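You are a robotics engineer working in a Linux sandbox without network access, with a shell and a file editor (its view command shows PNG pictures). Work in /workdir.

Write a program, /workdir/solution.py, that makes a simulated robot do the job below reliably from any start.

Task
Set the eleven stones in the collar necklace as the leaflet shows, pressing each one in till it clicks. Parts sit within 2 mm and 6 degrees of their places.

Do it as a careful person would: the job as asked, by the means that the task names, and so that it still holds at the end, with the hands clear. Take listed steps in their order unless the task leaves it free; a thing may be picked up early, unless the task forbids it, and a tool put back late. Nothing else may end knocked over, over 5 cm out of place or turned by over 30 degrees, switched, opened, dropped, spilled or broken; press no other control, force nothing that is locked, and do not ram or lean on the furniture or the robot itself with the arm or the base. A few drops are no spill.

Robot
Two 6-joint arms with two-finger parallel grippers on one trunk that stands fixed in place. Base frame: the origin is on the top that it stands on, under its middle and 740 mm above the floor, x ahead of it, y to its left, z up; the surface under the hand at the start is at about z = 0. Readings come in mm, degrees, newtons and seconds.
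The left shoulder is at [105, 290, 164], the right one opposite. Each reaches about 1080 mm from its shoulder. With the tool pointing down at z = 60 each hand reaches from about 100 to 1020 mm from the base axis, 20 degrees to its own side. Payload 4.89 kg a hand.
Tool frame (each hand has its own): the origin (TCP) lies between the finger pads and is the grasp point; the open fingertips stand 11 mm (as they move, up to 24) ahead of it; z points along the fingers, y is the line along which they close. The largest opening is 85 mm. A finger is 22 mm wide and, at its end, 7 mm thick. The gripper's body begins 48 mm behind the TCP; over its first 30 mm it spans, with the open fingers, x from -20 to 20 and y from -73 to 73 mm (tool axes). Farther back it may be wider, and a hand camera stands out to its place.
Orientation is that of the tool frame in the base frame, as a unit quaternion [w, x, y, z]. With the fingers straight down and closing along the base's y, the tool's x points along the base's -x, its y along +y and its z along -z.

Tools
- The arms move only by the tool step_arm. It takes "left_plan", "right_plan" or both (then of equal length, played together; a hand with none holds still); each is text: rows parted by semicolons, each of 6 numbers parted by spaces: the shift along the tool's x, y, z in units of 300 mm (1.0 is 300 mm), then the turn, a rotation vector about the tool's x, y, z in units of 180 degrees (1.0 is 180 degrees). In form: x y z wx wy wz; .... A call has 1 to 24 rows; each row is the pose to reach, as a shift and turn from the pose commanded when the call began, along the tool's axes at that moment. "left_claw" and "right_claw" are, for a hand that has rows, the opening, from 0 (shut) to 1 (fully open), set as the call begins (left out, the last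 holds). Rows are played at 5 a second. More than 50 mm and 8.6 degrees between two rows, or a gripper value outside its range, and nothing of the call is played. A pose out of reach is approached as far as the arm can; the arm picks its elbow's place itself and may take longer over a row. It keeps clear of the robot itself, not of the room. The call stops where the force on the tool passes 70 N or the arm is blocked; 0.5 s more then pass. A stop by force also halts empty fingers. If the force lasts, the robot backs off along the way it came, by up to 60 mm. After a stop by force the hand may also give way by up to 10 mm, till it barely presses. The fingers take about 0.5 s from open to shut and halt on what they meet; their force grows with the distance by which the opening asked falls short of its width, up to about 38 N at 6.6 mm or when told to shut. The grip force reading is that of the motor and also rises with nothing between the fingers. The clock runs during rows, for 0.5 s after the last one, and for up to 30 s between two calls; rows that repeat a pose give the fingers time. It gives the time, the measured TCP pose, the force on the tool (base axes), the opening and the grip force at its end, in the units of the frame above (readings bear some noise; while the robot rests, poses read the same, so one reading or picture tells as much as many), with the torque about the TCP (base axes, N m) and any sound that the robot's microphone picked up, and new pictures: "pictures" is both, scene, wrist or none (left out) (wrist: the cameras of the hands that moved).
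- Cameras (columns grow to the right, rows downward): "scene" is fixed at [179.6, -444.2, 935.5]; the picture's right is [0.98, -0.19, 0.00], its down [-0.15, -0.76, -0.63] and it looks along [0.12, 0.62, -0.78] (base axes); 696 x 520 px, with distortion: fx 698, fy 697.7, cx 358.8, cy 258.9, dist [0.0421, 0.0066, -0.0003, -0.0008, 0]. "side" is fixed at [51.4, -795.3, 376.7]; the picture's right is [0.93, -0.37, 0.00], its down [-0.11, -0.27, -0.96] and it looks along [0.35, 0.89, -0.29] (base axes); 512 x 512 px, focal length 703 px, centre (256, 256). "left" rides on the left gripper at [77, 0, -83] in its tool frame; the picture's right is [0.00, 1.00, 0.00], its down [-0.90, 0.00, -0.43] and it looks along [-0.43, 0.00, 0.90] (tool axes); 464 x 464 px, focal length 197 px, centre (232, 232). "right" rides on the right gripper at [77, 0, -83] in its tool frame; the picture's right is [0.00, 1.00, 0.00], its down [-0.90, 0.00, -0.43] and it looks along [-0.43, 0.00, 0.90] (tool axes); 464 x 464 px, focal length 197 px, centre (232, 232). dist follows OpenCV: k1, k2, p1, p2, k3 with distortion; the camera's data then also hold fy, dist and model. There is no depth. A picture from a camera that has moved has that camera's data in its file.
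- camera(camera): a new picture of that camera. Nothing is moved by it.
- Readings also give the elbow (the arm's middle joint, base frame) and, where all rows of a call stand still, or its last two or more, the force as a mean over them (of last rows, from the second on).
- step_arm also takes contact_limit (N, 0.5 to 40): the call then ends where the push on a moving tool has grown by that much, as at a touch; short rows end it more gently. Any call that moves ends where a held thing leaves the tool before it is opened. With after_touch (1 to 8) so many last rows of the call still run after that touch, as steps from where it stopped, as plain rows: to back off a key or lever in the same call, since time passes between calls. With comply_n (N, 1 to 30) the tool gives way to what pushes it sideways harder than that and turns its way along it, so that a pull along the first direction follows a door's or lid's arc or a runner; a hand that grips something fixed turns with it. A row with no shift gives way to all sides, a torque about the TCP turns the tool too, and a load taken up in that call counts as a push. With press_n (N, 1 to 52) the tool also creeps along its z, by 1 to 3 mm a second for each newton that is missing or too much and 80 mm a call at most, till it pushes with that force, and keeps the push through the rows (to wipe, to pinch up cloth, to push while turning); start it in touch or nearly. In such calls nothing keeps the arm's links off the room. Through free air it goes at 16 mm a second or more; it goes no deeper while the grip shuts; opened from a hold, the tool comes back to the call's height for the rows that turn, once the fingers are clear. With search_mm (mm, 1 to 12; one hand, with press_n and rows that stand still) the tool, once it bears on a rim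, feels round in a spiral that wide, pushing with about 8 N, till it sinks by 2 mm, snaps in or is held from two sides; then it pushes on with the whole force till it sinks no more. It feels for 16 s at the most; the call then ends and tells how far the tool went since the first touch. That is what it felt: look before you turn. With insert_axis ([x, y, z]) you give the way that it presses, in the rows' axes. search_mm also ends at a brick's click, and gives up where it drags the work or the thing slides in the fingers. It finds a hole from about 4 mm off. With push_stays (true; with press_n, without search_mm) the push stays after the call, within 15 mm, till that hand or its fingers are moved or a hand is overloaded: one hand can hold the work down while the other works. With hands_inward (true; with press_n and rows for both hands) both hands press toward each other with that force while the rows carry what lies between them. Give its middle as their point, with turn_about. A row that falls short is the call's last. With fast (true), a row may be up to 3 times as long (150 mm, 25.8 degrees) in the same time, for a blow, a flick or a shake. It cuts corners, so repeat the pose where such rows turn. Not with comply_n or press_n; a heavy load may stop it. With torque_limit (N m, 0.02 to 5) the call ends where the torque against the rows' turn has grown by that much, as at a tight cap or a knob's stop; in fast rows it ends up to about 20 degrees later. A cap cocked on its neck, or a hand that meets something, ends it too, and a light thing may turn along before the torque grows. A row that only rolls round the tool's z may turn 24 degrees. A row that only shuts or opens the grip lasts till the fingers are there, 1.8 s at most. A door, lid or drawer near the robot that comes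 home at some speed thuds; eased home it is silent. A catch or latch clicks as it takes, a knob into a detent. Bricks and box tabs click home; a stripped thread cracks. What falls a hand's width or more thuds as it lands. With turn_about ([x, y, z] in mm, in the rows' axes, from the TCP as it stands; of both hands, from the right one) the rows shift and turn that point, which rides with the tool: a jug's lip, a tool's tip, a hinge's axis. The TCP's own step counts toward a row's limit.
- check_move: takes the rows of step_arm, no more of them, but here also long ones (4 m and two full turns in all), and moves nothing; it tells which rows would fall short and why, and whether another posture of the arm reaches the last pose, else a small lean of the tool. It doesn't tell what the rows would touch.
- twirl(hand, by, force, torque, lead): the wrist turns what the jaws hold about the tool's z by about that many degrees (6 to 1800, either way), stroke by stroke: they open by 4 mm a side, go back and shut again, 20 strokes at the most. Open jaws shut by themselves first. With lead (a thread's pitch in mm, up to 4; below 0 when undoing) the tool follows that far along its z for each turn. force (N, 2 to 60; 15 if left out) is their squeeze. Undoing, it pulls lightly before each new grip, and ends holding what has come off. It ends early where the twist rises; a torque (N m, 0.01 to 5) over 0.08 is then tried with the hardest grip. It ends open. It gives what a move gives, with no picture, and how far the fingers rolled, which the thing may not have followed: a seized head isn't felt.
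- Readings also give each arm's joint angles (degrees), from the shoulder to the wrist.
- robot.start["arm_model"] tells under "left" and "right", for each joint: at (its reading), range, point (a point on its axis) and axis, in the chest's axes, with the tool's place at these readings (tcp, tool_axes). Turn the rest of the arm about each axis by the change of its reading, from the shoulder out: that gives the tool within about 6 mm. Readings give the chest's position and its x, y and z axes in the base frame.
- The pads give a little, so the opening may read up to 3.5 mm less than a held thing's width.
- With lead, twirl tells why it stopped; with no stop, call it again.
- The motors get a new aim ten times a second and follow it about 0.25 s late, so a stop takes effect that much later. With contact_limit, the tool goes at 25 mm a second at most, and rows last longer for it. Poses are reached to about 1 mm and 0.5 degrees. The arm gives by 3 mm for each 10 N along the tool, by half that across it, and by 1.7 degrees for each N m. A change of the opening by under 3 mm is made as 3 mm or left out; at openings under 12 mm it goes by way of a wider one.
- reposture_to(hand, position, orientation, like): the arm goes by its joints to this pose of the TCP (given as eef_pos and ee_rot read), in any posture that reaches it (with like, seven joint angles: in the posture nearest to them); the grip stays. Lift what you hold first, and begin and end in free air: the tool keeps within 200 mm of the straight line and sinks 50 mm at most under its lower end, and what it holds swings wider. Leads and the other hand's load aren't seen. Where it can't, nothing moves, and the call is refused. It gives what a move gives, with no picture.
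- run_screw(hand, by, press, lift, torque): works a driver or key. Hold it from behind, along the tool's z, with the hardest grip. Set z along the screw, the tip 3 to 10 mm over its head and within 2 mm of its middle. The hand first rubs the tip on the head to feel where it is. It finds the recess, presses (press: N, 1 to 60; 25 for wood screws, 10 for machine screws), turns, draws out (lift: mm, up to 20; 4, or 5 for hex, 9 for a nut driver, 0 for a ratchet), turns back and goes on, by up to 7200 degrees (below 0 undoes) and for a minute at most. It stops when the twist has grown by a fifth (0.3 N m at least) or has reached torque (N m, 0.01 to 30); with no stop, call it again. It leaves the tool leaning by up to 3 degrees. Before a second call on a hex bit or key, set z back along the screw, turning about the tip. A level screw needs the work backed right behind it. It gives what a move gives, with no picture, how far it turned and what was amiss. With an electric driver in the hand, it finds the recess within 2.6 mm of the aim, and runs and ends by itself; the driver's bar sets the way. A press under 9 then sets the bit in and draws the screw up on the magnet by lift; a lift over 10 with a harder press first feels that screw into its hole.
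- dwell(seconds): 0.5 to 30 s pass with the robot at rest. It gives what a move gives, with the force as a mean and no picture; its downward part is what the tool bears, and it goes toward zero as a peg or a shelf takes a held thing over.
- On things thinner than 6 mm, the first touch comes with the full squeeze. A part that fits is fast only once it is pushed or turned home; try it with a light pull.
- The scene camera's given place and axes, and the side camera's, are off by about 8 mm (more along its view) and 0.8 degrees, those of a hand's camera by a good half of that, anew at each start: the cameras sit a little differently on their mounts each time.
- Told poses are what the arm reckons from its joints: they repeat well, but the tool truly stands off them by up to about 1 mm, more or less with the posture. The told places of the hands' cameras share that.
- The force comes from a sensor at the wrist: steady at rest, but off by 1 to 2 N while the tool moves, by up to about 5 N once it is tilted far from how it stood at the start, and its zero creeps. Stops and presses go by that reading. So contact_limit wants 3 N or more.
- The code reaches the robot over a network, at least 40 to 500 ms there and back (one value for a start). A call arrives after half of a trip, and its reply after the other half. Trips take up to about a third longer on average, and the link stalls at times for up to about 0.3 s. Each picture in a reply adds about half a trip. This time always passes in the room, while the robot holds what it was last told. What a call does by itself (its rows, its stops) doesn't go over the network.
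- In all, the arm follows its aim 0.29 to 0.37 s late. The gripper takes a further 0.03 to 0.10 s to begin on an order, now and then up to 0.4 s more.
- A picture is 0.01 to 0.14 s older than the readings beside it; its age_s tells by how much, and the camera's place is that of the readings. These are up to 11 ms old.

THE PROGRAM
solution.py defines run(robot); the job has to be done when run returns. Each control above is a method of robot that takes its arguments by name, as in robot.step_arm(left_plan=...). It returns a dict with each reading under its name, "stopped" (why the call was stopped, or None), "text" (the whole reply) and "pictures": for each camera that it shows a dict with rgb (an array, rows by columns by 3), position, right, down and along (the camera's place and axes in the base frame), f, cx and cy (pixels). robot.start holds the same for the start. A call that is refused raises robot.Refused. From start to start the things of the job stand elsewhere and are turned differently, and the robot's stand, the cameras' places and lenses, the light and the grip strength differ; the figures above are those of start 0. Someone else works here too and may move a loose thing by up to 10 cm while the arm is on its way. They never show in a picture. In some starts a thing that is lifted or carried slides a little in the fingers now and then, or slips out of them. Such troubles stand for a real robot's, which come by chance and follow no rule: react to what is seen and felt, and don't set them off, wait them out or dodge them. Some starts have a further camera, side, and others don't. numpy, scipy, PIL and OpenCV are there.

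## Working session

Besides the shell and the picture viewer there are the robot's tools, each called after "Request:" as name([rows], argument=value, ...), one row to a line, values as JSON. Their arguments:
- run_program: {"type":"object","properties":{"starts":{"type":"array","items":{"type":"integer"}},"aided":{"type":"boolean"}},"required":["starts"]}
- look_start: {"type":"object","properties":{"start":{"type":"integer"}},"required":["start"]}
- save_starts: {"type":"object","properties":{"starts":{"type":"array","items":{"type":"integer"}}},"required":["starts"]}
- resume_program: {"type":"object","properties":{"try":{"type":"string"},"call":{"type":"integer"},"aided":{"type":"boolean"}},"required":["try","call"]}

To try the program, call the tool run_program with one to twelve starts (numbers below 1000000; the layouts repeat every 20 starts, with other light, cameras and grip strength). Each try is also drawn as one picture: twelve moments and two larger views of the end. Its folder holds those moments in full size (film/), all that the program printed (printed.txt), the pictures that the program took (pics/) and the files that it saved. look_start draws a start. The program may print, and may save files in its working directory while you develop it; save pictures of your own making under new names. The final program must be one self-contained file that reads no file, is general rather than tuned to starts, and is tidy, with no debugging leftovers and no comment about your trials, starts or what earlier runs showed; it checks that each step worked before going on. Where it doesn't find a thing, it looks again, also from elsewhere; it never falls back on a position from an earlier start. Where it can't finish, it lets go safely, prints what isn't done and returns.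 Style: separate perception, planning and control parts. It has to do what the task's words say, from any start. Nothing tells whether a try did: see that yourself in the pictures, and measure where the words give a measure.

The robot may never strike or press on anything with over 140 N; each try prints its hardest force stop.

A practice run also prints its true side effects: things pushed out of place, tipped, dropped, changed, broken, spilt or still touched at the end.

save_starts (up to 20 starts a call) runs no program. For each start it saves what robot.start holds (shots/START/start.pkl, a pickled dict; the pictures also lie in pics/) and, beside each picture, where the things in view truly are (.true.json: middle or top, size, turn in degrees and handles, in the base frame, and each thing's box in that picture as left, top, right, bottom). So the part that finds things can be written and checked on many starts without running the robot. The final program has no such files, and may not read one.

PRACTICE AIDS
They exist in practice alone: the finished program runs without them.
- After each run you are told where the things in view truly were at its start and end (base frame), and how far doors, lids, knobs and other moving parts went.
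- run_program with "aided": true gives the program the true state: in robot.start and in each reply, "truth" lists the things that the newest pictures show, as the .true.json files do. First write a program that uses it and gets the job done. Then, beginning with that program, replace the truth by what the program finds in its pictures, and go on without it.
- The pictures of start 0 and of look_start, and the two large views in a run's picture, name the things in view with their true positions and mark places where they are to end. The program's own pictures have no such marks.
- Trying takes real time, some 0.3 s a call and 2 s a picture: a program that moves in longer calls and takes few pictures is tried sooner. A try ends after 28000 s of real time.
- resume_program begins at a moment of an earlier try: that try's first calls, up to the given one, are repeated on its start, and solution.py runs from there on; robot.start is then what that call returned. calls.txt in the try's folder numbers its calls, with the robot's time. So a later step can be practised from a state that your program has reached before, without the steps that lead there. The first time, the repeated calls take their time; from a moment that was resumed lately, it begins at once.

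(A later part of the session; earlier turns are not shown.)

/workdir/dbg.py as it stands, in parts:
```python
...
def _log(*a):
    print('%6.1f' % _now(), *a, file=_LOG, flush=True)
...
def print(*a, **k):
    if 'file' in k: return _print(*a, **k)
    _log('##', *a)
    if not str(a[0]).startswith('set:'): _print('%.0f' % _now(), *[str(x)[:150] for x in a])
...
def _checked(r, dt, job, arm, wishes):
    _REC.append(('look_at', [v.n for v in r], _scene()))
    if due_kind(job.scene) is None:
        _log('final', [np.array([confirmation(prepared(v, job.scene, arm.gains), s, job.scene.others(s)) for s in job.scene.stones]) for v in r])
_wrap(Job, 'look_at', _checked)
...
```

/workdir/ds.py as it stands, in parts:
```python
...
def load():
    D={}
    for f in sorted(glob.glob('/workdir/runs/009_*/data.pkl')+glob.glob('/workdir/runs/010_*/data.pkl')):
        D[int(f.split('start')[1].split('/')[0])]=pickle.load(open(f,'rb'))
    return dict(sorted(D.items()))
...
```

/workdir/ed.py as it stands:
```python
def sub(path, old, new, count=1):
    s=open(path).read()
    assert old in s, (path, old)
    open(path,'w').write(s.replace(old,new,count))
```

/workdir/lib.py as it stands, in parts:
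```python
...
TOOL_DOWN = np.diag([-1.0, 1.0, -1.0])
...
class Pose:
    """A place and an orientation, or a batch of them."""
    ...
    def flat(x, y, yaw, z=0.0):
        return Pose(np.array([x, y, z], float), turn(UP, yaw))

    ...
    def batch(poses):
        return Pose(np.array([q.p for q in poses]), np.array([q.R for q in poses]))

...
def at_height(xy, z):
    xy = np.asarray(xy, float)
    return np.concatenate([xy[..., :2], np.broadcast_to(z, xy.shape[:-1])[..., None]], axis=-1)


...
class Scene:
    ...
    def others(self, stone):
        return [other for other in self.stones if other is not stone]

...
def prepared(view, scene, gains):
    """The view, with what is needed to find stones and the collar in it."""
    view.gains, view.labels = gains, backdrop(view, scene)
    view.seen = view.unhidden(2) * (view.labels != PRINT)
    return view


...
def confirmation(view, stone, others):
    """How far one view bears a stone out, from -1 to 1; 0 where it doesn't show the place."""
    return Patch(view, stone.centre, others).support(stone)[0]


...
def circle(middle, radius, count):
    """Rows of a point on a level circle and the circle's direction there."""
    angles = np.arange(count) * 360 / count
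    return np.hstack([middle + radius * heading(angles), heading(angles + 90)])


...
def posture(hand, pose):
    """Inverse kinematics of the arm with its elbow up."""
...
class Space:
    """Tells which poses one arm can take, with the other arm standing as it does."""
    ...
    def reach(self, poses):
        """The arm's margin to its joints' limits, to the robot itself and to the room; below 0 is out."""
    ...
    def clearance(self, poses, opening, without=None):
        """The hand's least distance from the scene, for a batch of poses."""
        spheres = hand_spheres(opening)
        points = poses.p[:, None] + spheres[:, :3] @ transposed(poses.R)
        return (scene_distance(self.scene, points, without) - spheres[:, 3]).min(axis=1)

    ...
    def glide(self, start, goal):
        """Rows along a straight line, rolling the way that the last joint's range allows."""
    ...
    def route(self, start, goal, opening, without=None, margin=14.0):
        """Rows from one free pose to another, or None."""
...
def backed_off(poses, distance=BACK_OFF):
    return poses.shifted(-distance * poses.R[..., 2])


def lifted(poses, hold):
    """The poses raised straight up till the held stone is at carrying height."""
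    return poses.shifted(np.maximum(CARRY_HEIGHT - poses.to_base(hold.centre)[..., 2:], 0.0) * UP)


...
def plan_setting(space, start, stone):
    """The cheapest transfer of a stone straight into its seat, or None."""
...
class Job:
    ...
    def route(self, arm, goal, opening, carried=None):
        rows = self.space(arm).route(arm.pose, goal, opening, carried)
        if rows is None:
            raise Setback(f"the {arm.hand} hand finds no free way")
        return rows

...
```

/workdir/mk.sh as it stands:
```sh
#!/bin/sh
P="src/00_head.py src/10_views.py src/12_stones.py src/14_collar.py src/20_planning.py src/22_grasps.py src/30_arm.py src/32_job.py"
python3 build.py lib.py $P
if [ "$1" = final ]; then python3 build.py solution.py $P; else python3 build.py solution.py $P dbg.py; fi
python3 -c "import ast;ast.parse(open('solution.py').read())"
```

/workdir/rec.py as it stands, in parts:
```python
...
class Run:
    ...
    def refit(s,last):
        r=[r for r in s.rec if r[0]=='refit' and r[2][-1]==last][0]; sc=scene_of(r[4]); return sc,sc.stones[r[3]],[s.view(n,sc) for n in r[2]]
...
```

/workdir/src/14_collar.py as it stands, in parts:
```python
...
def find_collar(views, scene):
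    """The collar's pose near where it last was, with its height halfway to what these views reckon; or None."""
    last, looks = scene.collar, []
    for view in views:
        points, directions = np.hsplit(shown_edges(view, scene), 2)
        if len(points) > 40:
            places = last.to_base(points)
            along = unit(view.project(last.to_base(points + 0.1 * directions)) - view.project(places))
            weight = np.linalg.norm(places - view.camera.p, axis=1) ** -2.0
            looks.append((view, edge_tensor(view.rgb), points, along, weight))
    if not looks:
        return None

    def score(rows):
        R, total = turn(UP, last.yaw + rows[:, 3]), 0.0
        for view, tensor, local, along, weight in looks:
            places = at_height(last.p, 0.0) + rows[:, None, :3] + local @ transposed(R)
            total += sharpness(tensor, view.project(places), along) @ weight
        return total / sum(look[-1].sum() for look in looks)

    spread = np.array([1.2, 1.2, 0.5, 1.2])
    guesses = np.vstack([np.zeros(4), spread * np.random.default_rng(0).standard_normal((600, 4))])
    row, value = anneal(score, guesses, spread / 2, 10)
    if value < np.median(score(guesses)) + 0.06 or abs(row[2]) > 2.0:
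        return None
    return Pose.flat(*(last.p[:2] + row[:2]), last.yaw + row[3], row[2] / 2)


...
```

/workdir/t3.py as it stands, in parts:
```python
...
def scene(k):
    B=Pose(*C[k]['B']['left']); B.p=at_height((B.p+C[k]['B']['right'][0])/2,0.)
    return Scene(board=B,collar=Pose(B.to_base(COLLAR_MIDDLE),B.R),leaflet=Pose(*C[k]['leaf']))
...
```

```bash
cd /workdir && python3 - <<'EOF'
from ed import sub
p='src/14_collar.py'
sub(p,'''    """The collar's pose near where it last was, with its height halfway to what these views reckon; or None."""''','''    """The collar's pose near where it last was, or None."""''')
sub(p,'''            places = at_height(last.p, 0.0) + rows''','''            places = last.p + rows''')
sub(p,'''    if value < np.median(score(guesses)) + 0.06 or abs(row[2]) > 2.0:
        return None
    return Pose.flat(*(last.p[:2] + row[:2]), last.yaw + row[3], row[2] / 2)
''','''    return Pose.flat(*(last.p[:2] + row[:2]), last.yaw + row[3]) if value > 0.36 else None
''')
p='dbg.py'
sub(p,"""        _log('final', [np.array([confirmation(prepared(v, job.scene, arm.gains), s, job.scene.others(s)) for s in job.scene.stones]) for v in r])""","""        _log('final', len(r))""")
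EOF
./mk.sh; for r in 014_start16 014_start37; do grep -n "##" -B4 runs/$r/log.txt | grep -v "## set" | grep -A0 -B4 "## the left\|isn't where" | cut -c1-200; done
```

```text
56- 164.6    #69 l lim 4.0  err [-0.6 -0.5 -0.1] z 44.8 F [-0.5, -0.6, 0.8] w 32.3   
57- 166.1    #70 l lim 4.0  err [0.4 0.4 0.1] z 43.0 F [-0.8, -0.5, 0.8] w 32.3   
58- 167.4    #71 l lim None  err [0.1 0.  0. ] z 43.0 F [-0.8, -0.3, 0.9] w 21.6   
59- 170.3    #73 l lim None  err [ 0.8  0.4 -0.4] z 77.1 F [-0.5, -0.8, 0.7] w 0.0  he held thing left the tool; the commanded p 
60: 170.3 ## the left arm was stopped: stopped in row 5 (left hand): the held thing left the tool; the commanded pose is now the measured one
--
167- 516.4    #214 l lim 4.0  err [ 0.   0.4 -0.8] z 32.0 F [-0.4, -0.2, 1.1] w 27.6   
168- 517.7    #215 l lim 4.0  err [-0.1 -0.7  0.5] z 31.3 F [-0.4, 0.0, 1.2] w 27.6   
169- 519.0    #216 l lim None  err [0. 0. 0.] z 31.3 F [-0.3, -0.1, 1.3] w 18.1   
170- 523.1    #218 l lim None  err [-54.4 125.   -0.4] z 77.3 F [-0.5, -0.1, 0.6] w 0.0  the held thing left the tool; the commanded  
171: 523.1 ## the left arm was stopped: stopped in row 10 (left hand): the held thing left the tool; the commanded pose is now the measured one
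62- 196.2    #76 r lim 4.0  err [-0.2  0.4  4.1] z 42.4 F [0.5, -0.3, 0.9] w 18.0   the force on the tool changed by as much as 
63- 202.8 refit True turq [369.2 -64.6  20.3] t0 s0.85 [33, 34] TRUE turq [0.8 0.6 0.7] t0
64- 202.8 setting right 0.1s hold (0.0 0.0 1.6) gap 10 tilts 0 0 end 0 cost 0.5 seat -26.0
65- 204.9 refit False turq [369.2 -64.6  20.3] t0 s0.85 [33, 34, 35] TRUE turq [ 32.8 -12.4   0.7] t21
66: 204.9 ## the turquoise isn't where it was
```

```bash
cd /workdir && cat t8.py; python3 - <<'EOF'
import json,glob,numpy as np
P=[]
for s in sorted(glob.glob('/workdir/shots/*'),key=lambda s:int(s.split('/')[-1])):
    k=int(s.split('/')[-1])
    if k in(20,21,57): continue
    N={};B=None
    for f in glob.glob(s+'/pics/*.true.json'):
        d=json.load(open(f)); d=d if isinstance(d,list) else d.get('things',d)
        for t in d:
            if 'stone' in t['name']: N[tuple(t['centre'])]=t
            if 'board' in t['name']: B=np.array(t['centre'])
    for t in N.values(): P.append((*(np.array(t['centre'])-B*(1,1,0)),t['tilt'],B[1]))
P=np.array(P); print(len(P),P.min(0),P.max(0))
import cv2
im=np.full((900,1000,3),255,np.uint8)
f=lambda x,y:(int(500-y*1.2),int(450-x*1.6))
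cv2.rectangle(im,f(-120,-255),f(120,255),(0,0,0))
for m in(187.5,-187.5): cv2.rectangle(im,f(-96,m-53),f(72,m+53),(0,100,200))
cv2.ellipse(im,f(12,0),(int(78*1.2),int(78*1.6)),0,0,360,(0,200,200))
for x,y,z,t,b in P: cv2.circle(im,f(x,y),7,(0,160,0) if t<8 else (255,0,0) if t<60 else (0,0,255) if t<130 else (0,0,0),-1 if b>0 else 2)
cv2.imwrite('/workdir/tmp/m.png',im)
print(np.histogram(P[:,3],[0,8,30,60,120,181]))
EOF
```

```text
import build; build.build(['src/00_head.py','src/10_views.py','src/12_stones.py','src/14_collar.py','src/20_planning.py','src/22_grasps.py'],'lib.py')
from lib import *
import pickle,time
S=pickle.load(open('tmp/scenes.pkl','rb'))
for k,sc in S.items():
    for st in sc.stones:
        h='left' if st.centre[1]>0 else 'right'; s=SIDE[h]
        sp=Space(sc,h,Pose(np.array([420.,-s*290,400]),TOOL_DOWN)); start=Pose(st.centre+[0,0,80],TOOL_DOWN)
        t0=time.time(); p=plan_setting(sp,start,st); kind='set'
        if p is None: p=plan_turning(sp,start,st); kind='turn'
        if kind=='set' and p.cost<3: continue
        msg='%d %s %s t%d %s %.1fs '%(k,st.kind.name[:4],st.centre.round().astype(int),st.tilt,kind,time.time()-t0)
        if p: msg+='hold %d %.1f %.1f gap %d picktilt %d placetilt %d end %d cost %.1f'%(p.hold.angle,p.hold.aside,p.hold.depth,p.opening-p.hold.width,tool_tilt(p.pick),tool_tilt(p.place),angle_between(p.place.R@p.hold.axis,UP),p.cost)
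        print(msg)
220 [-216. -333.    8.    0.  -65.] [165. 322.  23. 180.  35.]
(array([177,  13,  14,   5,  11]), array([  0,   8,  30,  60, 120, 181]))
```

View /workdir/tmp/m.png

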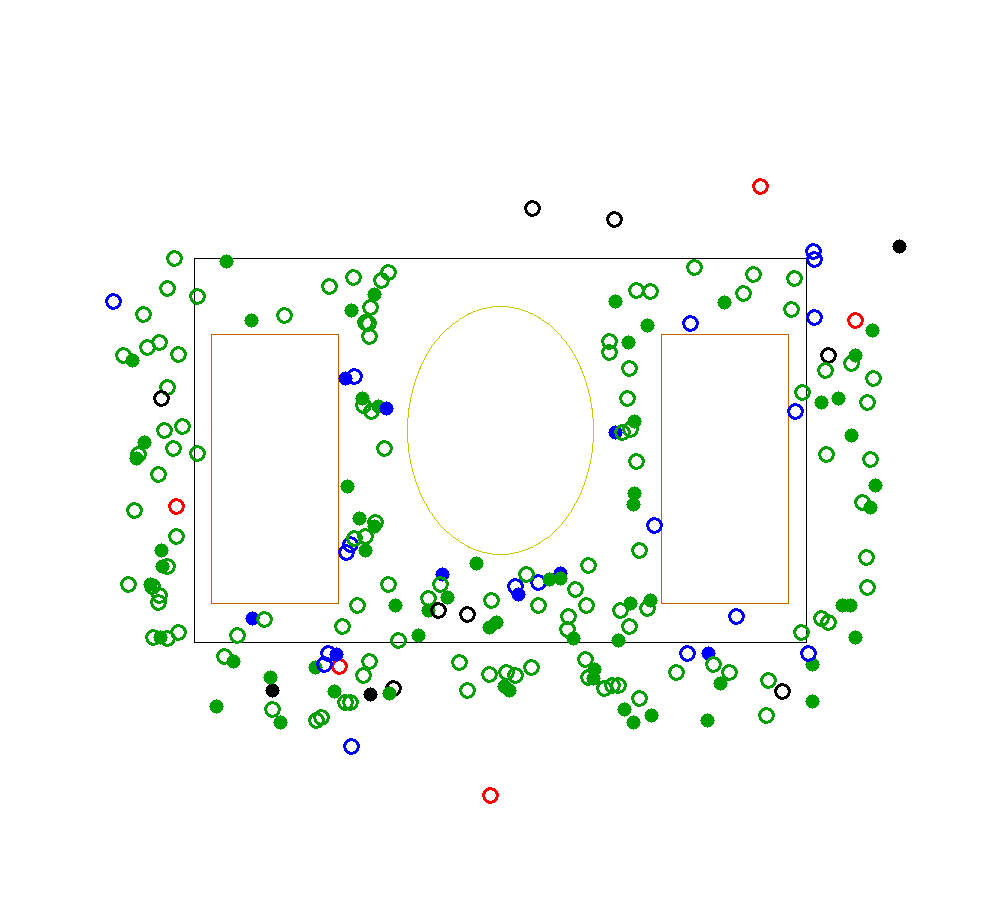

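Request:
run_program(starts=[100,101,102,103,104,105,106,107,108,109])

```text
start 100: the program ran to its end; ended at 429 s after 194 calls; force stops 0; side effects: none; picture: runs/015_start100/film.png
truly, at the start (base frame, mm): carnelian stone middle [265.0, 20.0, 21.0], turned 11.0 degrees; turquoise stone middle [278.0, -15.0, 21.0], turned -178.0 degrees; turquoise stone middle [195.0, 271.0, 9.0], turned -21.0 degrees; moonstone stone middle [236.0, -64.0, 20.0], turned 11.0 degrees; moonstone stone middle [319.0, -274.0, 8.0], turned 91.0 degrees; lapis stone middle [221.0, -225.0, 8.0], turned -29.0 degrees; lapis stone middle [282.0, 316.0, 8.0], turned -173.0 degrees; amber stone middle [382.0, 136.0, 20.0], turned -43.0 degrees; amber stone middle [207.0, 31.0, 8.0], turned -136.0 degrees; jade stone middle [263.0, 79.0, 20.0], turned -47.0 degrees; jade stone middle [436.0, 242.0, 20.0], turned 29.0 degrees; collar necklace leaflet middle [630.0, 84.0, 133.0], turned -90.0 degrees; setting board middle [355.0, 35.0, 10.0], turned -90.0 degrees; collar necklace middle [357.0, 35.0, 16.0], turned -90.0 degrees
truly, at the end (base frame, mm): carnelian stone middle [290.0, 39.0, 23.0], turned 28.0 degrees; turquoise stone middle [296.0, 5.0, 23.0], turned -169.0 degrees; turquoise stone middle [299.0, 73.0, 23.0], turned -52.0 degrees; moonstone stone middle [319.0, 97.0, 23.0], turned 1.0 degrees; moonstone stone middle [315.0, -21.0, 23.0], turned -170.0 degrees; lapis stone middle [340.0, -37.0, 22.0], turned 81.0 degrees; lapis stone middle [346.0, 111.0, 22.0], turned 76.0 degrees; amber stone middle [368.0, -42.0, 22.0], turned -134.0 degrees; amber stone middle [373.0, 114.0, 22.0], turned -76.0 degrees; jade stone middle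 [398.0, 108.0, 22.0], turned -56.0 degrees; jade stone middle [393.0, -38.0, 22.0], turned 49.0 degrees; collar necklace leaflet middle [630.0, 84.0, 133.0], turned -90.0 degrees
429 all eleven stones are set
t 429 calls 194 views 62 turns 0 cpu 18

start 101: the program ran to its end; ended at 596 s after 262 calls; force stops 0; side effects: none; picture: runs/015_start101/film.png
truly, at the start (base frame, mm): carnelian stone middle [356.0, 207.0, 9.0], turned 1.0 degrees; turquoise stone middle [247.0, -339.0, 9.0], turned 173.0 degrees; turquoise stone middle [456.0, 212.0, 9.0], turned -54.0 degrees; moonstone stone middle [239.0, 154.0, 20.0], turned -144.0 degrees; moonstone stone middle [251.0, -122.0, 20.0], turned -82.0 degrees; lapis stone middle [414.0, -339.0, 8.0], turned -129.0 degrees; lapis stone middle [301.0, 47.0, 20.0], turned -40.0 degrees; amber stone middle [220.0, 69.0, 9.0], turned 91.0 degrees; amber stone middle [292.0, -181.0, 20.0], turned 73.0 degrees; jade stone middle [215.0, -56.0, 8.0], turned 67.0 degrees; jade stone middle [455.0, -179.0, 20.0], turned -112.0 degrees; collar necklace leaflet middle [615.0, -6.0, 133.0], turned -85.0 degrees; setting board middle [355.0, -65.0, 10.0], turned -90.0 degrees
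truly, at the end (base frame, mm): carnelian stone middle [290.0, -66.0, 23.0], turned 1.0 degrees; turquoise stone middle [298.0, -32.0, 23.0], turned -126.0 degrees; turquoise stone middle [298.0, -100.0, 23.0], turned -59.0 degrees; moonstone stone middle [317.0, -7.0, 23.0], turned -113.0 degrees; moonstone stone middle [318.0, -125.0, 23.0], turned -92.0 degrees; lapis stone middle [344.0, -140.0, 22.0], turned -157.0 degrees; lapis stone middle [343.0, 8.0, 22.0], turned -90.0 degrees; amber stone middle [371.0, -144.0, 22.0], turned 41.0 degrees; amber stone middle [370.0, 12.0, 22.0], turned 154.0 degrees; jade stone middle [396.0, 7.0, 22.0], turned 67.0 degrees; jade stone middle [396.0, -138.0, 22.0], turned -103.0 degrees
596 all eleven stones are set
t 596 calls 262 views 84 turns 4 cpu 35

start 102: the program ran to its end; ended at 570 s after 230 calls; force stops 0; side effects: none; picture: runs/015_start102/film.png
truly, at the start (base frame, mm): carnelian stone middle [213.0, -139.0, 9.0], turned 75.0 degrees; turquoise stone middle [272.0, -97.0, 21.0], turned -126.0 degrees; turquoise stone middle [256.0, -188.0, 21.0], turned -63.0 degrees; moonstone stone middle [238.0, 224.0, 8.0], turned -80.0 degrees; moonstone stone middle [214.0, -78.0, 8.0], turned -121.0 degrees; lapis stone middle [269.0, -371.0, 8.0], turned 126.0 degrees; lapis stone middle [415.0, 203.0, 8.0], turned 175.0 degrees; amber stone middle [193.0, 125.0, 8.0], turned 147.0 degrees; amber stone middle [211.0, -289.0, 8.0], turned -96.0 degrees; jade stone middle [251.0, -262.0, 20.0], turned 134.0 degrees; jade stone middle [454.0, -190.0, 20.0], turned 25.0 degrees; collar necklace leaflet middle [603.0, -100.0, 133.0], turned -94.0 degrees; care kit leaflet middle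 [464.0, -765.0, 133.0], turned -90.0 degrees; setting board middle [355.0, -65.0, 10.0], turned -90.0 degrees; collar necklace middle [357.0, -65.0, 16.0], turned -90.0 degrees; polish bottle middle [245.0, -710.0, 41.0], turned -90.0 degrees
truly, at the end (base frame, mm): carnelian stone middle [290.0, -64.0, 23.0], turned 4.0 degrees; turquoise stone middle [297.0, -98.0, 23.0], turned -127.0 degrees; turquoise stone middle [298.0, -30.0, 23.0], turned -93.0 degrees; moonstone stone middle [318.0, -5.0, 23.0], turned 175.0 degrees; moonstone stone middle [316.0, -124.0, 23.0], turned -140.0 degrees; lapis stone middle [342.0, -139.0, 22.0], turned -84.0 degrees; lapis stone middle [345.0, 9.0, 22.0], turned 105.0 degrees; amber stone middle [369.0, -143.0, 22.0], turned 77.0 degrees; amber stone middle [372.0, 13.0, 22.0], turned 43.0 degrees; jade stone middle [397.0, 7.0, 22.0], turned 115.0 degrees; jade stone middle [395.0, -139.0, 22.0], turned 15.0 degrees; collar necklace leaflet middle [603.0, -100.0, 133.0], turned -94.0 degrees
195 the moonstone isn't where it was
570 all eleven stones are set
t 570 calls 230 views 84 turns 1 cpu 36

start 103: the program ran to its end; ended at 612 s after 252 calls; force stops 0; side effects: none; picture: runs/015_start103/film.png
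truly, at the start (base frame, mm): carnelian stone middle [284.0, 55.0, 23.0], turned -80.0 degrees; turquoise stone middle [366.0, -61.0, 21.0], turned 171.0 degrees; turquoise stone middle [452.0, 140.0, 21.0], turned 80.0 degrees; moonstone stone middle [274.0, -6.0, 20.0], turned 33.0 degrees; moonstone stone middle [312.0, 152.0, 20.0], turned -29.0 degrees; lapis stone middle [447.0, -152.0, 20.0], turned -43.0 degrees; lapis stone middle [258.0, 122.0, 20.0], turned -171.0 degrees; amber stone middle [411.0, 341.0, 8.0], turned -166.0 degrees; amber stone middle [261.0, -90.0, 20.0], turned -41.0 degrees; jade stone middle [422.0, -72.0, 20.0], turned -54.0 degrees; jade stone middle [212.0, -43.0, 8.0], turned 18.0 degrees; collar necklace leaflet middle [604.0, -26.0, 133.0], turned -92.0 degrees; setting board middle [355.0, 35.0, 10.0], turned -90.0 degrees; collar necklace middle [357.0, 35.0, 16.0], turned -90.0 degrees
truly, at the end (base frame, mm): carnelian stone middle [290.0, 35.0, 23.0], turned -149.0 degrees; turquoise stone middle [298.0, 1.0, 23.0], turned -147.0 degrees; turquoise stone middle [298.0, 70.0, 23.0], turned 90.0 degrees; moonstone stone middle [318.0, -24.0, 23.0], turned -57.0 degrees; moonstone stone middle [317.0, 95.0, 23.0], turned -69.0 degrees; lapis stone middle [343.0, -39.0, 22.0], turned -42.0 degrees; lapis stone middle [343.0, 109.0, 22.0], turned 139.0 degrees; amber stone middle [371.0, -43.0, 22.0], turned -168.0 degrees; amber stone middle [371.0, 113.0, 22.0], turned 30.0 degrees; jade stone middle [396.0, 108.0, 22.0], turned -44.0 degrees; jade stone middle [396.0, -37.0, 22.0], turned 38.0 degrees
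340 the amber isn't where it was
612 all eleven stones are set
t 612 calls 252 views 92 turns 3 cpu 30

start 104: the program ran to its end; ended at 596 s after 227 calls; force stops 0; side effects: none; picture: runs/015_start104/film.png
truly, at the start (base frame, mm): carnelian stone middle [292.0, 317.0, 9.0], turned -162.0 degrees; turquoise stone middle [193.0, -69.0, 9.0], turned 169.0 degrees; turquoise stone middle [219.0, 189.0, 9.0], turned 109.0 degrees; moonstone stone middle [473.0, 263.0, 20.0], turned -55.0 degrees; moonstone stone middle [198.0, -225.0, 8.0], turned 66.0 degrees; lapis stone middle [430.0, -275.0, 8.0], turned -9.0 degrees; lapis stone middle [244.0, 44.0, 20.0], turned 72.0 degrees; amber stone middle [249.0, 242.0, 20.0], turned -43.0 degrees; amber stone middle [387.0, 150.0, 20.0], turned 141.0 degrees; jade stone middle [364.0, -258.0, 8.0], turned 39.0 degrees; jade stone middle [433.0, -88.0, 20.0], turned -174.0 degrees; collar necklace leaflet middle [618.0, 38.0, 133.0], turned -92.0 degrees; setting board middle [355.0, 35.0, 10.0], turned -90.0 degrees; collar necklace middle [357.0, 35.0, 16.0], turned -90.0 degrees
truly, at the end (base frame, mm): carnelian stone middle [290.0, 35.0, 23.0], turned 150.0 degrees; turquoise stone middle [297.0, 1.0, 23.0], turned 159.0 degrees; turquoise stone middle [298.0, 70.0, 23.0], turned 169.0 degrees; moonstone stone middle [317.0, 95.0, 23.0], turned -113.0 degrees; moonstone stone middle [317.0, -24.0, 23.0], turned 155.0 degrees; lapis stone middle [342.0, -39.0, 22.0], turned 111.0 degrees; lapis stone middle [343.0, 109.0, 22.0], turned 12.0 degrees; amber stone middle [371.0, 113.0, 22.0], turned -10.0 degrees; amber stone middle [370.0, -43.0, 22.0], turned 61.0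 degrees; jade stone middle [396.0, 107.0, 22.0], turned 109.0 degrees; jade stone middle [395.0, -38.0, 22.0], turned 166.0 degrees; collar necklace leaflet middle [618.0, 38.0, 133.0], turned -92.0 degrees
190 the moonstone isn't where it was
595 all eleven stones are set
t 595 calls 227 views 83 turns 1 cpu 30

start 105: the program ran to its end; ended at 608 s after 253 calls; force stops 0; side effects: none; picture: runs/015_start105/film.png
truly, at the start (base frame, mm): carnelian stone middle [271.0, 28.0, 21.0], turned -127.0 degrees; turquoise stone middle [216.0, -256.0, 9.0], turned -49.0 degrees; turquoise stone middle [258.0, -137.0, 21.0], turned -2.0 degrees; moonstone stone middle [356.0, 31.0, 20.0], turned -103.0 degrees; moonstone stone middle [214.0, 49.0, 8.0], turned -175.0 degrees; lapis stone middle [228.0, -322.0, 10.0], turned -79.0 degrees; lapis stone middle [463.0, 57.0, 20.0], turned -99.0 degrees; amber stone middle [139.0, -57.0, 9.0], turned 87.0 degrees; amber stone middle [401.0, 56.0, 20.0], turned -164.0 degrees; jade stone middle [436.0, -361.0, 8.0], turned -174.0 degrees; jade stone middle [237.0, 212.0, 8.0], turned -179.0 degrees; collar necklace leaflet middle [620.0, 1.0, 133.0], turned -87.0 degrees; setting board middle [355.0, -65.0, 10.0], turned -90.0 degrees; collar necklace middle [357.0, -65.0, 16.0], turned -90.0 degrees
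truly, at the end (base frame, mm): carnelian stone middle [290.0, -66.0, 23.0], turned -66.0 degrees; turquoise stone middle [297.0, -32.0, 23.0], turned 12.0 degrees; turquoise stone middle [298.0, -100.0, 23.0], turned -32.0 degrees; moonstone stone middle [316.0, -6.0, 23.0], turned -163.0 degrees; moonstone stone middle [318.0, -125.0, 23.0], turned 135.0 degrees; lapis stone middle [344.0, -139.0, 22.0], turned -15.0 degrees; lapis stone middle [342.0, 9.0, 22.0], turned -98.0 degrees; amber stone middle [371.0, -143.0, 22.0], turned 166.0 degrees; amber stone middle [370.0, 13.0, 22.0], turned 117.0 degrees; jade stone middle [395.0, 8.0, 22.0], turned -172.0 degrees; jade stone middle [397.0, -138.0, 22.0], turned 70.0 degrees
284 the lapis slipped out of the fingers
608 all eleven stones are set
t 608 calls 253 views 91 turns 3 cpu 41

start 106: the program ran to its end; ended at 444 s after 197 calls; force stops 0; side effects: none; picture: runs/015_start106/film.png
truly, at the start (base frame, mm): carnelian stone middle [197.0, 64.0, 9.0], turned -172.0 degrees; turquoise stone middle [200.0, -181.0, 9.0], turned 2.0 degrees; turquoise stone middle [435.0, 47.0, 21.0], turned -100.0 degrees; moonstone stone middle [475.0, 206.0, 8.0], turned 51.0 degrees; moonstone stone middle [189.0, -287.0, 8.0], turned 2.0 degrees; lapis stone middle [258.0, -97.0, 20.0], turned -33.0 degrees; lapis stone middle [216.0, -70.0, 8.0], turned 44.0 degrees; amber stone middle [419.0, 229.0, 8.0], turned -2.0 degrees; amber stone middle [453.0, -268.0, 20.0], turned -115.0 degrees; jade stone middle [423.0, -156.0, 20.0], turned -48.0 degrees; jade stone middle [270.0, 225.0, 8.0], turned 81.0 degrees; collar necklace leaflet middle [613.0, -145.0, 133.0], turned -91.0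 degrees; setting board middle [355.0, -65.0, 10.0], turned -90.0 degrees; collar necklace middle [357.0, -65.0, 16.0], turned -90.0 degrees
truly, at the end (base frame, mm): carnelian stone middle [290.0, -65.0, 23.0], turned -135.0 degrees; turquoise stone middle [299.0, -31.0, 23.0], turned 11.0 degrees; turquoise stone middle [298.0, -99.0, 23.0], turned 129.0 degrees; moonstone stone middle [319.0, -6.0, 23.0], turned -1.0 degrees; moonstone stone middle [317.0, -124.0, 23.0], turned 99.0 degrees; lapis stone middle [342.0, -139.0, 22.0], turned 6.0 degrees; lapis stone middle [345.0, 8.0, 22.0], turned 52.0 degrees; amber stone middle [372.0, 12.0, 22.0], turned -31.0 degrees; amber stone middle [370.0, -144.0, 22.0], turned -63.0 degrees; jade stone middle [398.0, 6.0, 22.0], turned -38.0 degrees; jade stone middle [395.0, -139.0, 22.0], turned 11.0 degrees; collar necklace leaflet middle [613.0, -145.0, 133.0], turned -91.0 degrees
444 all eleven stones are set
t 444 calls 197 views 60 turns 0 cpu 17

start 107: the program ran to its end; ended at 613 s after 234 calls; force stops 0; side effects: none; picture: runs/015_start107/film.png
truly, at the start (base frame, mm): carnelian stone middle [310.0, 39.0, 21.0], turned -140.0 degrees; turquoise stone middle [479.0, -326.0, 11.0], turned 88.0 degrees; turquoise stone middle [270.0, -78.0, 22.0], turned 115.0 degrees; moonstone stone middle [368.0, -174.0, 20.0], turned -155.0 degrees; moonstone stone middle [506.0, -92.0, 8.0], turned -171.0 degrees; lapis stone middle [383.0, 49.0, 20.0], turned -100.0 degrees; lapis stone middle [466.0, 28.0, 20.0], turned 129.0 degrees; amber stone middle [352.0, 236.0, 8.0], turned 164.0 degrees; amber stone middle [245.0, 66.0, 20.0], turned 145.0 degrees; jade stone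 middle [406.0, -173.0, 20.0], turned -114.0 degrees; jade stone middle [268.0, -128.0, 20.0], turned -166.0 degrees; collar necklace leaflet middle [619.0, -24.0, 133.0], turned -92.0 degrees; setting board middle [355.0, -65.0, 10.0], turned -90.0 degrees; collar necklace middle [357.0, -65.0, 16.0], turned -90.0 degrees
truly, at the end (base frame, mm): carnelian stone middle [290.0, -67.0, 23.0], turned -98.0 degrees; turquoise stone middle [297.0, -33.0, 23.0], turned -146.0 degrees; turquoise stone middle [299.0, -101.0, 23.0], turned 45.0 degrees; moonstone stone middle [315.0, -7.0, 23.0], turned -174.0 degrees; moonstone stone middle [319.0, -126.0, 23.0], turned -82.0 degrees; lapis stone middle [341.0, 8.0, 22.0], turned -149.0 degrees; lapis stone middle [345.0, -140.0, 22.0], turned 0.0 degrees; amber stone middle [373.0, -143.0, 22.0], turned 74.0 degrees; amber stone middle [368.0, 13.0, 22.0], turned 146.0 degrees; jade stone middle [394.0, 9.0, 22.0], turned -114.0 degrees; jade stone middle [398.0, -137.0, 22.0], turned -106.0 degrees
613 all eleven stones are set
t 613 calls 234 views 79 turns 3 cpu 30

start 108: the program ran to its end; ended at 1046 s after 373 calls; force stops 0; side effects: none; picture: runs/015_start108/film.png
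truly, at the start (base frame, mm): carnelian stone middle [277.0, 83.0, 21.0], turned -116.0 degrees; turquoise stone middle [414.0, -261.0, 9.0], turned -175.0 degrees; turquoise stone middle [205.0, 27.0, 9.0], turned 166.0 degrees; moonstone stone middle [292.0, 147.0, 20.0], turned -165.0 degrees; moonstone stone middle [442.0, 159.0, 20.0], turned 179.0 degrees; lapis stone middle [185.0, -76.0, 8.0], turned 109.0 degrees; lapis stone middle [227.0, 171.0, 10.0], turned -35.0 degrees; amber stone middle [360.0, 331.0, 8.0], turned 139.0 degrees; amber stone middle [258.0, -250.0, 8.0], turned -59.0 degrees; jade stone middle [332.0, 162.0, 20.0], turned -133.0 degrees; jade stone middle [271.0, 326.0, 8.0], turned 35.0 degrees; collar necklace leaflet middle [620.0, 83.0, 133.0], turned -88.0 degrees; setting board middle [355.0, 35.0, 10.0], turned -90.0 degrees; collar necklace middle [357.0, 35.0, 16.0], turned -90.0 degrees
truly, at the end (base frame, mm): carnelian stone middle [290.0, 36.0, 23.0], turned -166.0 degrees; turquoise stone middle [297.0, 1.0, 23.0], turned 154.0 degrees; turquoise stone middle [298.0, 70.0, 23.0], turned 175.0 degrees; moonstone stone middle [316.0, -24.0, 23.0], turned -136.0 degrees; moonstone stone middle [318.0, 94.0, 23.0], turned 119.0 degrees; lapis stone middle [342.0, -39.0, 22.0], turned 119.0 degrees; lapis stone middle [344.0, 109.0, 22.0], turned -8.0 degrees; amber stone middle [370.0, -44.0, 22.0], turned -21.0 degrees; amber stone middle [372.0, 112.0, 22.0], turned 80.0 degrees; jade stone middle [395.0, -39.0, 22.0], turned 167.0 degrees; jade stone middle [397.0, 107.0, 22.0], turned -46.0 degrees; collar necklace leaflet middle [620.0, 83.0, 133.0], turned -88.0 degrees
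486 the left hand finds no free way
595 the left hand finds no free way
703 the left hand finds no free way
813 the left hand finds no free way
913 the jade isn't where it was
1046 all eleven stones are set
t 1046 calls 373 views 156 turns 2 cpu 60

start 109: the program ran to its end; ended at 848 s after 300 calls; force stops 0; side effects: none; picture: runs/015_start109/film.png
truly, at the start (base frame, mm): carnelian stone middle [317.0, 240.0, 9.0], turned 144.0 degrees; turquoise stone middle [391.0, -317.0, 21.0], turned 12.0 degrees; turquoise stone middle [283.0, -139.0, 21.0], turned -102.0 degrees; moonstone stone middle [188.0, 84.0, 8.0], turned -99.0 degrees; moonstone stone middle [465.0, -276.0, 20.0], turned -86.0 degrees; lapis stone middle [474.0, -327.0, 10.0], turned 33.0 degrees; lapis stone middle [206.0, 24.0, 8.0], turned 9.0 degrees; amber stone middle [353.0, 187.0, 20.0], turned 140.0 degrees; amber stone middle [252.0, -38.0, 20.0], turned 173.0 degrees; jade stone middle [499.0, -160.0, 8.0], turned 128.0 degrees; jade stone middle [422.0, 219.0, 8.0], turned -171.0 degrees; collar necklace leaflet middle [603.0, -45.0, 133.0], turned -90.0 degrees; window handle middle [779.0, -394.0, 587.0], turned to 0.0 degrees (shut 0.0, open 90.0); setting board middle [355.0, -65.0, 10.0], turned -90.0 degrees; collar necklace middle [357.0, -65.0, 16.0], turned -90.0 degrees
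truly, at the end (base frame, mm): carnelian stone middle [290.0, -66.0, 23.0], turned 155.0 degrees; turquoise stone middle [298.0, -100.0, 23.0], turned 42.0 degrees; turquoise stone middle [297.0, -31.0, 23.0], turned -81.0 degrees; moonstone stone middle [318.0, -125.0, 23.0], turned -69.0 degrees; moonstone stone middle [316.0, -6.0, 23.0], turned -94.0 degrees; lapis stone middle [344.0, -139.0, 22.0], turned 113.0 degrees; lapis stone middle [342.0, 9.0, 22.0], turned -16.0 degrees; amber stone middle [370.0, 13.0, 22.0], turned 48.0 degrees; amber stone middle [372.0, -143.0, 22.0], turned -136.0 degrees; jade stone middle [395.0, 9.0, 22.0], turned 11.0 degrees; jade stone middle [397.0, -137.0, 22.0], turned 119.0 degrees; window handle middle [779.0, -394.0, 587.0], turned to 0.0 degrees (shut 0.0, open 90.0); collar necklace leaflet middle [603.0, -45.0, 133.0], turned -90.0 degrees
truly, parts that move: window handle turns from 0 (shut) to 90 (open) degrees: 0 at the start, 0 to 0 on the way, 0 at the end
358 the lapis isn't where it was
848 all eleven stones are set
t 848 calls 300 views 113 turns 7 cpu 60
```

```bash
cd /workdir; grep -n "no free way" -B12 runs/015_start108/log.txt | head -40 | cut -c1-200; echo; grep -n "isn't where" -B10 -A14 runs/015_start108/log.txt | cut -c1-200; echo;  grep -n "slipped" -B14 runs/015_start105/log.txt | cut -c1-200
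```

```text
151- 426.9 collar (array([-0.7, -0.7,  0. ]), np.float64(0.2))
152- 430.7    #185 l lim 4.0  err [ 0.  -0.5  0. ] z 52.4 F [-0.1, 0.3, 0.5] w 16.0   
153- 434.5    #187 l lim 4.0  err [-0.6  0.   5.9] z 46.3 F [0.1, 0.5, 1.5] w 16.0  the force on the tool changed by as much as  
154- 437.0    #188 l lim 17.0  err [-0.2  0.1  9.8] z 44.8 F [-0.3, 0.6, -0.7] w 16.0 snap he force on the tool changed by as much as w 
155- 437.0 home True [-0.8  0.1 -0.6] tool axes [0.7 0.5 0.4]
156- 437.0 ## set: jade
157- 448.1 refit True jade [271.5 325.8   8.2] t0 s0.76 [61, 62] 
158- 448.1 setting left 0.5s hold (10.0 0.0 1.6) gap 10 tilts 10 10 end 0 cost 2.2 seat 111.1
159- 478.7 refit True jade [271.5 325.9   8.3] t0 s0.68 [61, 62, 63] 
160- 481.5    #199 l lim 4.0  err [-0.1 -0.1 -1. ] z 31.7 F [0.0, 0.7, 0.2] w 25.9   
161- 482.9    #200 l lim 4.0  err [0.6 0.1 0.2] z 30.9 F [0.0, 0.3, -0.2] w 25.9   
162- 484.3    #201 l lim None  err [-0.1 -0.1  0. ] z 30.9 F [0.0, 0.4, -0.2] w 15.7   
163: 486.2 ## the left hand finds no free way
164- 490.6    #203 l lim 4.0  err [ 1.   0.4 20.9] z 30.9 F [0.5, -0.1, 0.8] w 15.7  the force on the tool changed by as much as  
165- 542.6 collar (array([0.2, 0.6, 0. ]), np.float64(-0.3))
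166- 542.6 survey 4s 78 [368.1  34.4   0. ] 
167-          jade [271.6 325.9   8.5] t0 s0.51
168- 556.8 refit True jade [272.  326.3   8.2] t0 s0.76 [78, 79] 
169- 556.8 setting left 0.5s hold (10.0 0.0 1.6) gap 10 tilts 10 10 end 0 cost 2.2 seat 111.1
170- 587.4 refit True jade [272.  326.2   8.2] t0 s0.68 [78, 79, 80] 
171- 590.2    #231 l lim 4.0  err [ 0.   0.3 -0.1] z 32.4 F [0.4, 0.9, -0.2] w 25.9   
172- 591.6    #232 l lim 4.0  err [-0.   0.2  0.1] z 30.7 F [0.0, 0.6, -0.1] w 25.9   
173- 593.0    #233 l lim None  err [0.  0.1 0.1] z 30.8 F [0.6, 0.2, 0.1] w 15.7   
174: 594.8 ## the left hand finds no free way
175- 599.2    #235 l lim 4.0  err [ 0.8  0.1 20.8] z 30.8 F [0.7, 0.6, 0.5] w 15.7  the force on the tool changed by as much as  
176- 650.8 collar (array([-0.2, -0.2,  0. ]), np.float64(0.1))
177- 650.8 survey 4s 95 [368.   34.2   0. ] 
178-          jade [271.7 326.    8.6] t0 s0.52
179- 664.6 refit True jade [272.  326.3   8.2] t0 s0.76 [95, 96] 
180- 664.6 setting left 0.5s hold (10.0 0.0 1.6) gap 10 tilts 10 10 end 0 cost 2.2 seat 111.1
181- 695.1 refit True jade [272.  326.4   8.2] t0 s0.68 [95, 96, 97] 
182- 698.0    #263 l lim 4.0  err [-0.4 -0.2  0.1] z 32.6 F [0.3, 0.4, 0.2] w 25.6   
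183- 699.5    #264 l lim 4.0  err [ 0.1 -0.3 -0.1] z 30.5 F [-0.2, 0.4, 0.3] w 25.6   
184- 700.9    #265 l lim None  err [0. 0. 0.] z 30.5 F [0.0, 0.3, 0.6] w 15.7   
185: 702.7 ## the left hand finds no free way
186- 707.0    #267 l lim 4.0  err [ 1.1  0.5 20.6] z 30.6 F [0.1, 0.2, 1.0] w 15.7  the force on the tool changed by as much as  
187- 760.0 collar (array([0. , 0.1, 0. ]), np.float64(-0.1))
188- 760.0 survey 5s 112 [368.   34.3   0. ] 
189-          jade [271.8 326.    8.4] t10 s0.55
190- 774.7 refit True jade [272.3 326.5   8.1] t0 s0.75 [112, 113] 

194- 809.6    #296 l lim 4.0  err [-0.1 -0.7 -0.1] z 30.4 F [0.0, 0.3, 0.4] w 25.9   
195- 811.0    #297 l lim None  err [0. 0. 0.] z 30.4 F [-0.2, 0.3, 0.8] w 15.7   
196- 812.9 ## the left hand finds no free way
197- 817.2    #299 l lim 4.0  err [ 1.6  0.6 20.5] z 30.5 F [0.5, 0.1, 0.6] w 15.7  the force on the tool changed by as much as  
198- 868.9 collar (array([-0.,  0.,  0.]), np.float64(0.1))
199- 868.9 survey 4s 129 [368.   34.3   0. ] 
200-          jade [272.2 325.8   8.8] t0 s0.52
201- 882.7 refit True jade [272.6 326.3   8. ] t0 s0.75 [129, 130] 
202- 882.7 setting left 0.4s hold (10.0 0.0 1.6) gap 10 tilts 10 10 end 0 cost 2.2 seat 111.1
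203- 913.2 refit False jade [272.6 326.3   8. ] t0 s0.75 [129, 130, 131] 
204: 913.2 ## the jade isn't where it was
205- 962.5 collar (array([-0.1, -0.1,  0. ]), np.float64(-0.1))
206- 962.5 survey 4s 146 [367.9  34.3   0. ] 
207-          jade [194.9 345.8   8.7] t8 s0.47
208- 974.9 refit True jade [194.8 346.    8.2] t0 s0.71 [146, 147] 
209- 974.9 setting left 1.7s None
210- 974.9 turn left 7.7s hold (-24.0 0.0 2.0) gap 10 tilts 24 24 end 0 cost 2.0 seat None
211- 986.4 refit True jade [194.7 346.1   8.1] t0 s0.68 [146, 147, 148] 
212- 989.3    #347 l lim 4.0  err [1.1 0.4 0.3] z 30.6 F [-0.6, 1.1, -0.4] w 26.5   
213- 990.9    #348 l lim 4.0  err [-0.4  0.   0.1] z 28.6 F [-0.5, 1.0, -0.6] w 26.5   
214- 992.3    #349 l lim None  err [ 0.  -0.1  0. ] z 28.6 F [-0.6, 1.4, -0.5] w 16.0   
215- 997.7 hold (-24.0 0.0 2.0) 149 
216-1000.4    #352 l lim 4.0  err [-0.1  0.   0.6] z 45.2 F [-1.1, 0.2, 0.5] w 16.0   
217-1003.4    #353 l lim 4.0  err [-0.  -0.2  4.9] z 40.5 F [-0.5, 0.6, 1.1] w 16.0  the force on the tool changed by as much as  
218-1013.2 refit True jade [368.8  34.3  20.4] t0 s0.91 [150, 151] 

89- 239.7 collar (array([0.2, 0.2, 0. ]), np.float64(0.1))
90- 243.2    #109 l lim 4.0  err [ 0.1 -0.   0.9] z 52.9 F [-0.2, -0.1, 0.6] w 19.6   
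91- 246.3    #111 l lim 4.0  err [-0.2 -0.2  7.2] z 47.2 F [-0.8, -0.1, 0.2] w 19.6  he force on the tool changed by as much as w 
92- 248.9    #112 l lim 17.0  err [-0.5  0.4  9.2] z 45.1 F [-0.7, 0.7, -1.3] w 19.6 snap the force on the tool changed by as much as  
93- 248.9 home True [-0.7  0.2  0.1] tool axes [-0.6 -0.4 -0.1]
94- 248.9 ## set: lapis
95- 266.4 refit True lapi [ 227.7 -321.2    9.8] t45 s0.74 [38, 39, 40] 
96- 266.4 setting right 0.7s None
97- 266.4 turn right 6.8s hold (-60.0 -4.5 3.0) gap 10 tilts 17 36 end 24 cost 3.0 seat None
98- 276.7 refit True lapi [ 227.9 -321.2   10. ] t45 s0.68 [38, 39, 40, 41] 
99- 279.5    #120 r lim 4.0  err [ 0.6  0.2 -0.2] z 33.2 F [0.3, -0.2, -0.5] w 30.0   
100- 281.0    #121 r lim 4.0  err [-0.5 -0.1 -0.1] z 31.3 F [0.3, 0.1, -0.2] w 30.0   
101- 282.4    #122 r lim None  err [0. 0. 0.] z 31.3 F [0.6, 0.1, -0.1] w 20.0   
102- 283.9    #123 r lim None  err [0.1 0.1 0.5] z 77.0 F [0.5, 0.2, -0.9] w 0.0  the held thing left the tool; the commanded  
103: 283.9 ## the lapis slipped out of the fingers
```

```bash
cd /workdir && grep -n "turn \|refit\|##" runs/015_start109/log.txt | sed -n 20,80p | cut -c1-170
```

```text
92: 306.3 refit True lapi [369.7 -65.8  20.4] t27 s0.94 [39, 40, 41, 42] 
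102: 328.6 ## set: lapis
103: 349.5 refit True lapi [206.3  23.8   7.5] t179 s0.87 [44, 45, 46] 
105: 349.5 turn left 3.7s hold (126.0 -6.0 2.0) gap 10 tilts 54 28 end 98 cost 13.8 seat None
106: 357.6 refit False lapi [206.3  23.8   7.5] t179 s0.87 [44, 45, 46, 47] 
107: 357.6 ## the lapis isn't where it was
115: 430.8 refit True lapi [212.7 108.1   8. ] t0 s0.89 [62, 63] 
117: 434.7 refit True lapi [212.7 107.8   7.9] t0 s0.76 [62, 63, 64] 
127: 456.5 ## set: lapis
128: 468.7 refit True ambe [353.1 187.   19.7] t0 s0.91 [66, 67, 68] 
130: 473.6 refit True ambe [353.  187.   19.7] t0 s0.88 [66, 67, 68, 69] 
142: 499.3 ## set: amber
143: 516.7 refit True ambe [251.3 -38.6  19.6] t179 s0.92 [72, 73, 74] 
145: 516.7 turn right 4.4s hold (126.0 -6.0 2.0) gap 10 tilts 55 28 end 98 cost 15.0 seat None
146: 526.7 refit True ambe [251.4 -38.7  19.6] t178 s0.96 [72, 73, 74, 75] 
153: 558.9 refit True ambe [370.5 -66.3  20.9] t83 s0.86 [77, 78, 79] 
155: 558.9 turn right 4.2s hold (-60.0 0.0 2.0) gap 10 tilts 23 24 end 36 cost 3.0 seat None
156: 566.6 refit True ambe [370.5 -66.2  21. ] t83 s0.84 [77, 78, 79, 80] 
163: 595.8 refit True ambe [370.5 -66.2  20.1] t31 s0.97 [82, 83, 84] 
165: 599.9 refit True ambe [370.3 -66.   20.1] t29 s0.95 [82, 83, 84, 85] 
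175: 624.1 ## set: amber
176: 635.6 refit True jade [421.3 219.    7.7] t0 s0.70 [87, 88] 
178: 638.9 refit True jade [421.4 219.    7.7] t0 s0.59 [87, 88, 89] 
188: 661.7 ## set: jade
189: 680.0 refit True jade [ 499.2 -160.1    7.7] t151 s0.85 [91, 92, 93] 
191: 680.0 turn right 6.1s hold (150.0 -6.0 3.0) gap 10 tilts 1 10 end 160 cost 21.5 seat None
192: 691.9 refit True jade [ 499.2 -160.1    7.6] t152 s0.91 [91, 92, 93, 94] 
199: 723.0 refit True jade [370.9 -63.4  19.5] t178 s0.92 [96, 97, 98] 
201: 723.0 turn right 4.2s hold (126.0 -6.0 2.0) gap 10 tilts 52 28 end 98 cost 15.6 seat None
202: 731.3 refit True jade [371.  -63.5  19.5] t179 s0.95 [96, 97, 98, 99] 
209: 764.0 refit True jade [370.4 -66.7  20.2] t90 s0.81 [101, 102, 103] 
211: 764.0 turn right 3.6s hold (-66.0 0.0 2.0) gap 10 tilts 24 30 end 36 cost 3.5 seat None
212: 770.1 refit True jade [370.4 -66.7  20.1] t90 s0.78 [101, 102, 103, 104] 
219: 801.7 refit True jade [368.5 -63.9  20. ] t34 s0.84 [106, 107, 108] 
221: 806.2 refit True jade [368.3 -63.9  20.1] t33 s0.74 [106, 107, 108, 109] 
231: 828.7 ## set: jade
233: 847.5 ## all eleven stones are set
```

```bash
cd /workdir && cat > a11.py <<'EOF'
from rec import *
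R=Run('015_start108'); sc,st,V=R.refit(62)
sp=Space(sc,'left',Pose(np.array([420.,-290,400]),TOOL_DOWN)); start=V[-1].tool
t=plan_setting(sp,start,st)
def show(n,q): a=posture('left',q); print(n,q.p,'z',q.R[:,2].round(2).tolist(),'x',q.R[:,0].round(2).tolist(),'roll %.0f bend %.0f'%(a.roll,a.bend),'reach',sp.reach(Pose.batch([q])))
show('view0',V[0].tool);show('start',start);show('pick',t.pick);show('place',t.place)
for a,b in((start,backed_off(t.pick)),(lifted(t.pick,t.hold),lifted(t.place,t.hold))):
    rows=sp.glide(a,b); P=Pose.batch(rows); print(len(rows),sp.reach(P),posture('left',P).roll,posture('left',P).bend,sp.clearance(P,16,st),sep='\n')
    t0=time.time(); r=sp.route(a,b,16,st); print(r and len(r),time.time()-t0)
    if r: print(Pose.batch(r).p[::6])
EOF
python3 a11.py; sed -n 190,199p runs/015_start108/calls.txt | cut -c1-150
```

```text
view0 [330.3 369.6  40.5] z [0.07, 0.41, -0.91] x [-0.15, -0.89, -0.42] roll 84 bend 154 reach [8.2]
start [217.2 377.7  42. ] z [-0.42, -0.01, -0.91] x [0.91, 0.0, -0.42] roll 161 bend 153 reach [0.8]
pick [275.3 325.2  30.5] z [-0.17, 0.03, -0.98] x [0.97, -0.17, -0.17] roll 163 bend 154 reach [8.9]
place [399.7 103.8  44.8] z [-0.13, 0.11, -0.98] x [0.75, -0.63, -0.17] roll 168 bend 119 reach [1.4]
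3
[15.4 20.3 17.9]
[161.3 162.4 163.5]
[152.  150.9 150. ]
[21.9 28.9 30.5]
3 0.012152433395385742
[[238.4 359.9  48.7]]
6
[ 3.6 -5.4 -9.  -8.5 -4.8  1.4]
[167.1 169.3 170.3 170.1 169.2 167.6]
[145.  140.4 135.3 129.7 123.8 117.5]
[32.5 32.5 32.6 32.6 21.  24.5]
None 0.07095813751220703
190 440.0 s step_arm
191 444.0 s step_arm
192 448.1 s step_arm
193 454.1 s step_arm
194 459.3 s step_arm
195 464.5 s step_arm
196 469.7 s step_arm
197 474.9 s step_arm
198 478.7 s step_arm
199 481.5 s step_arm
```

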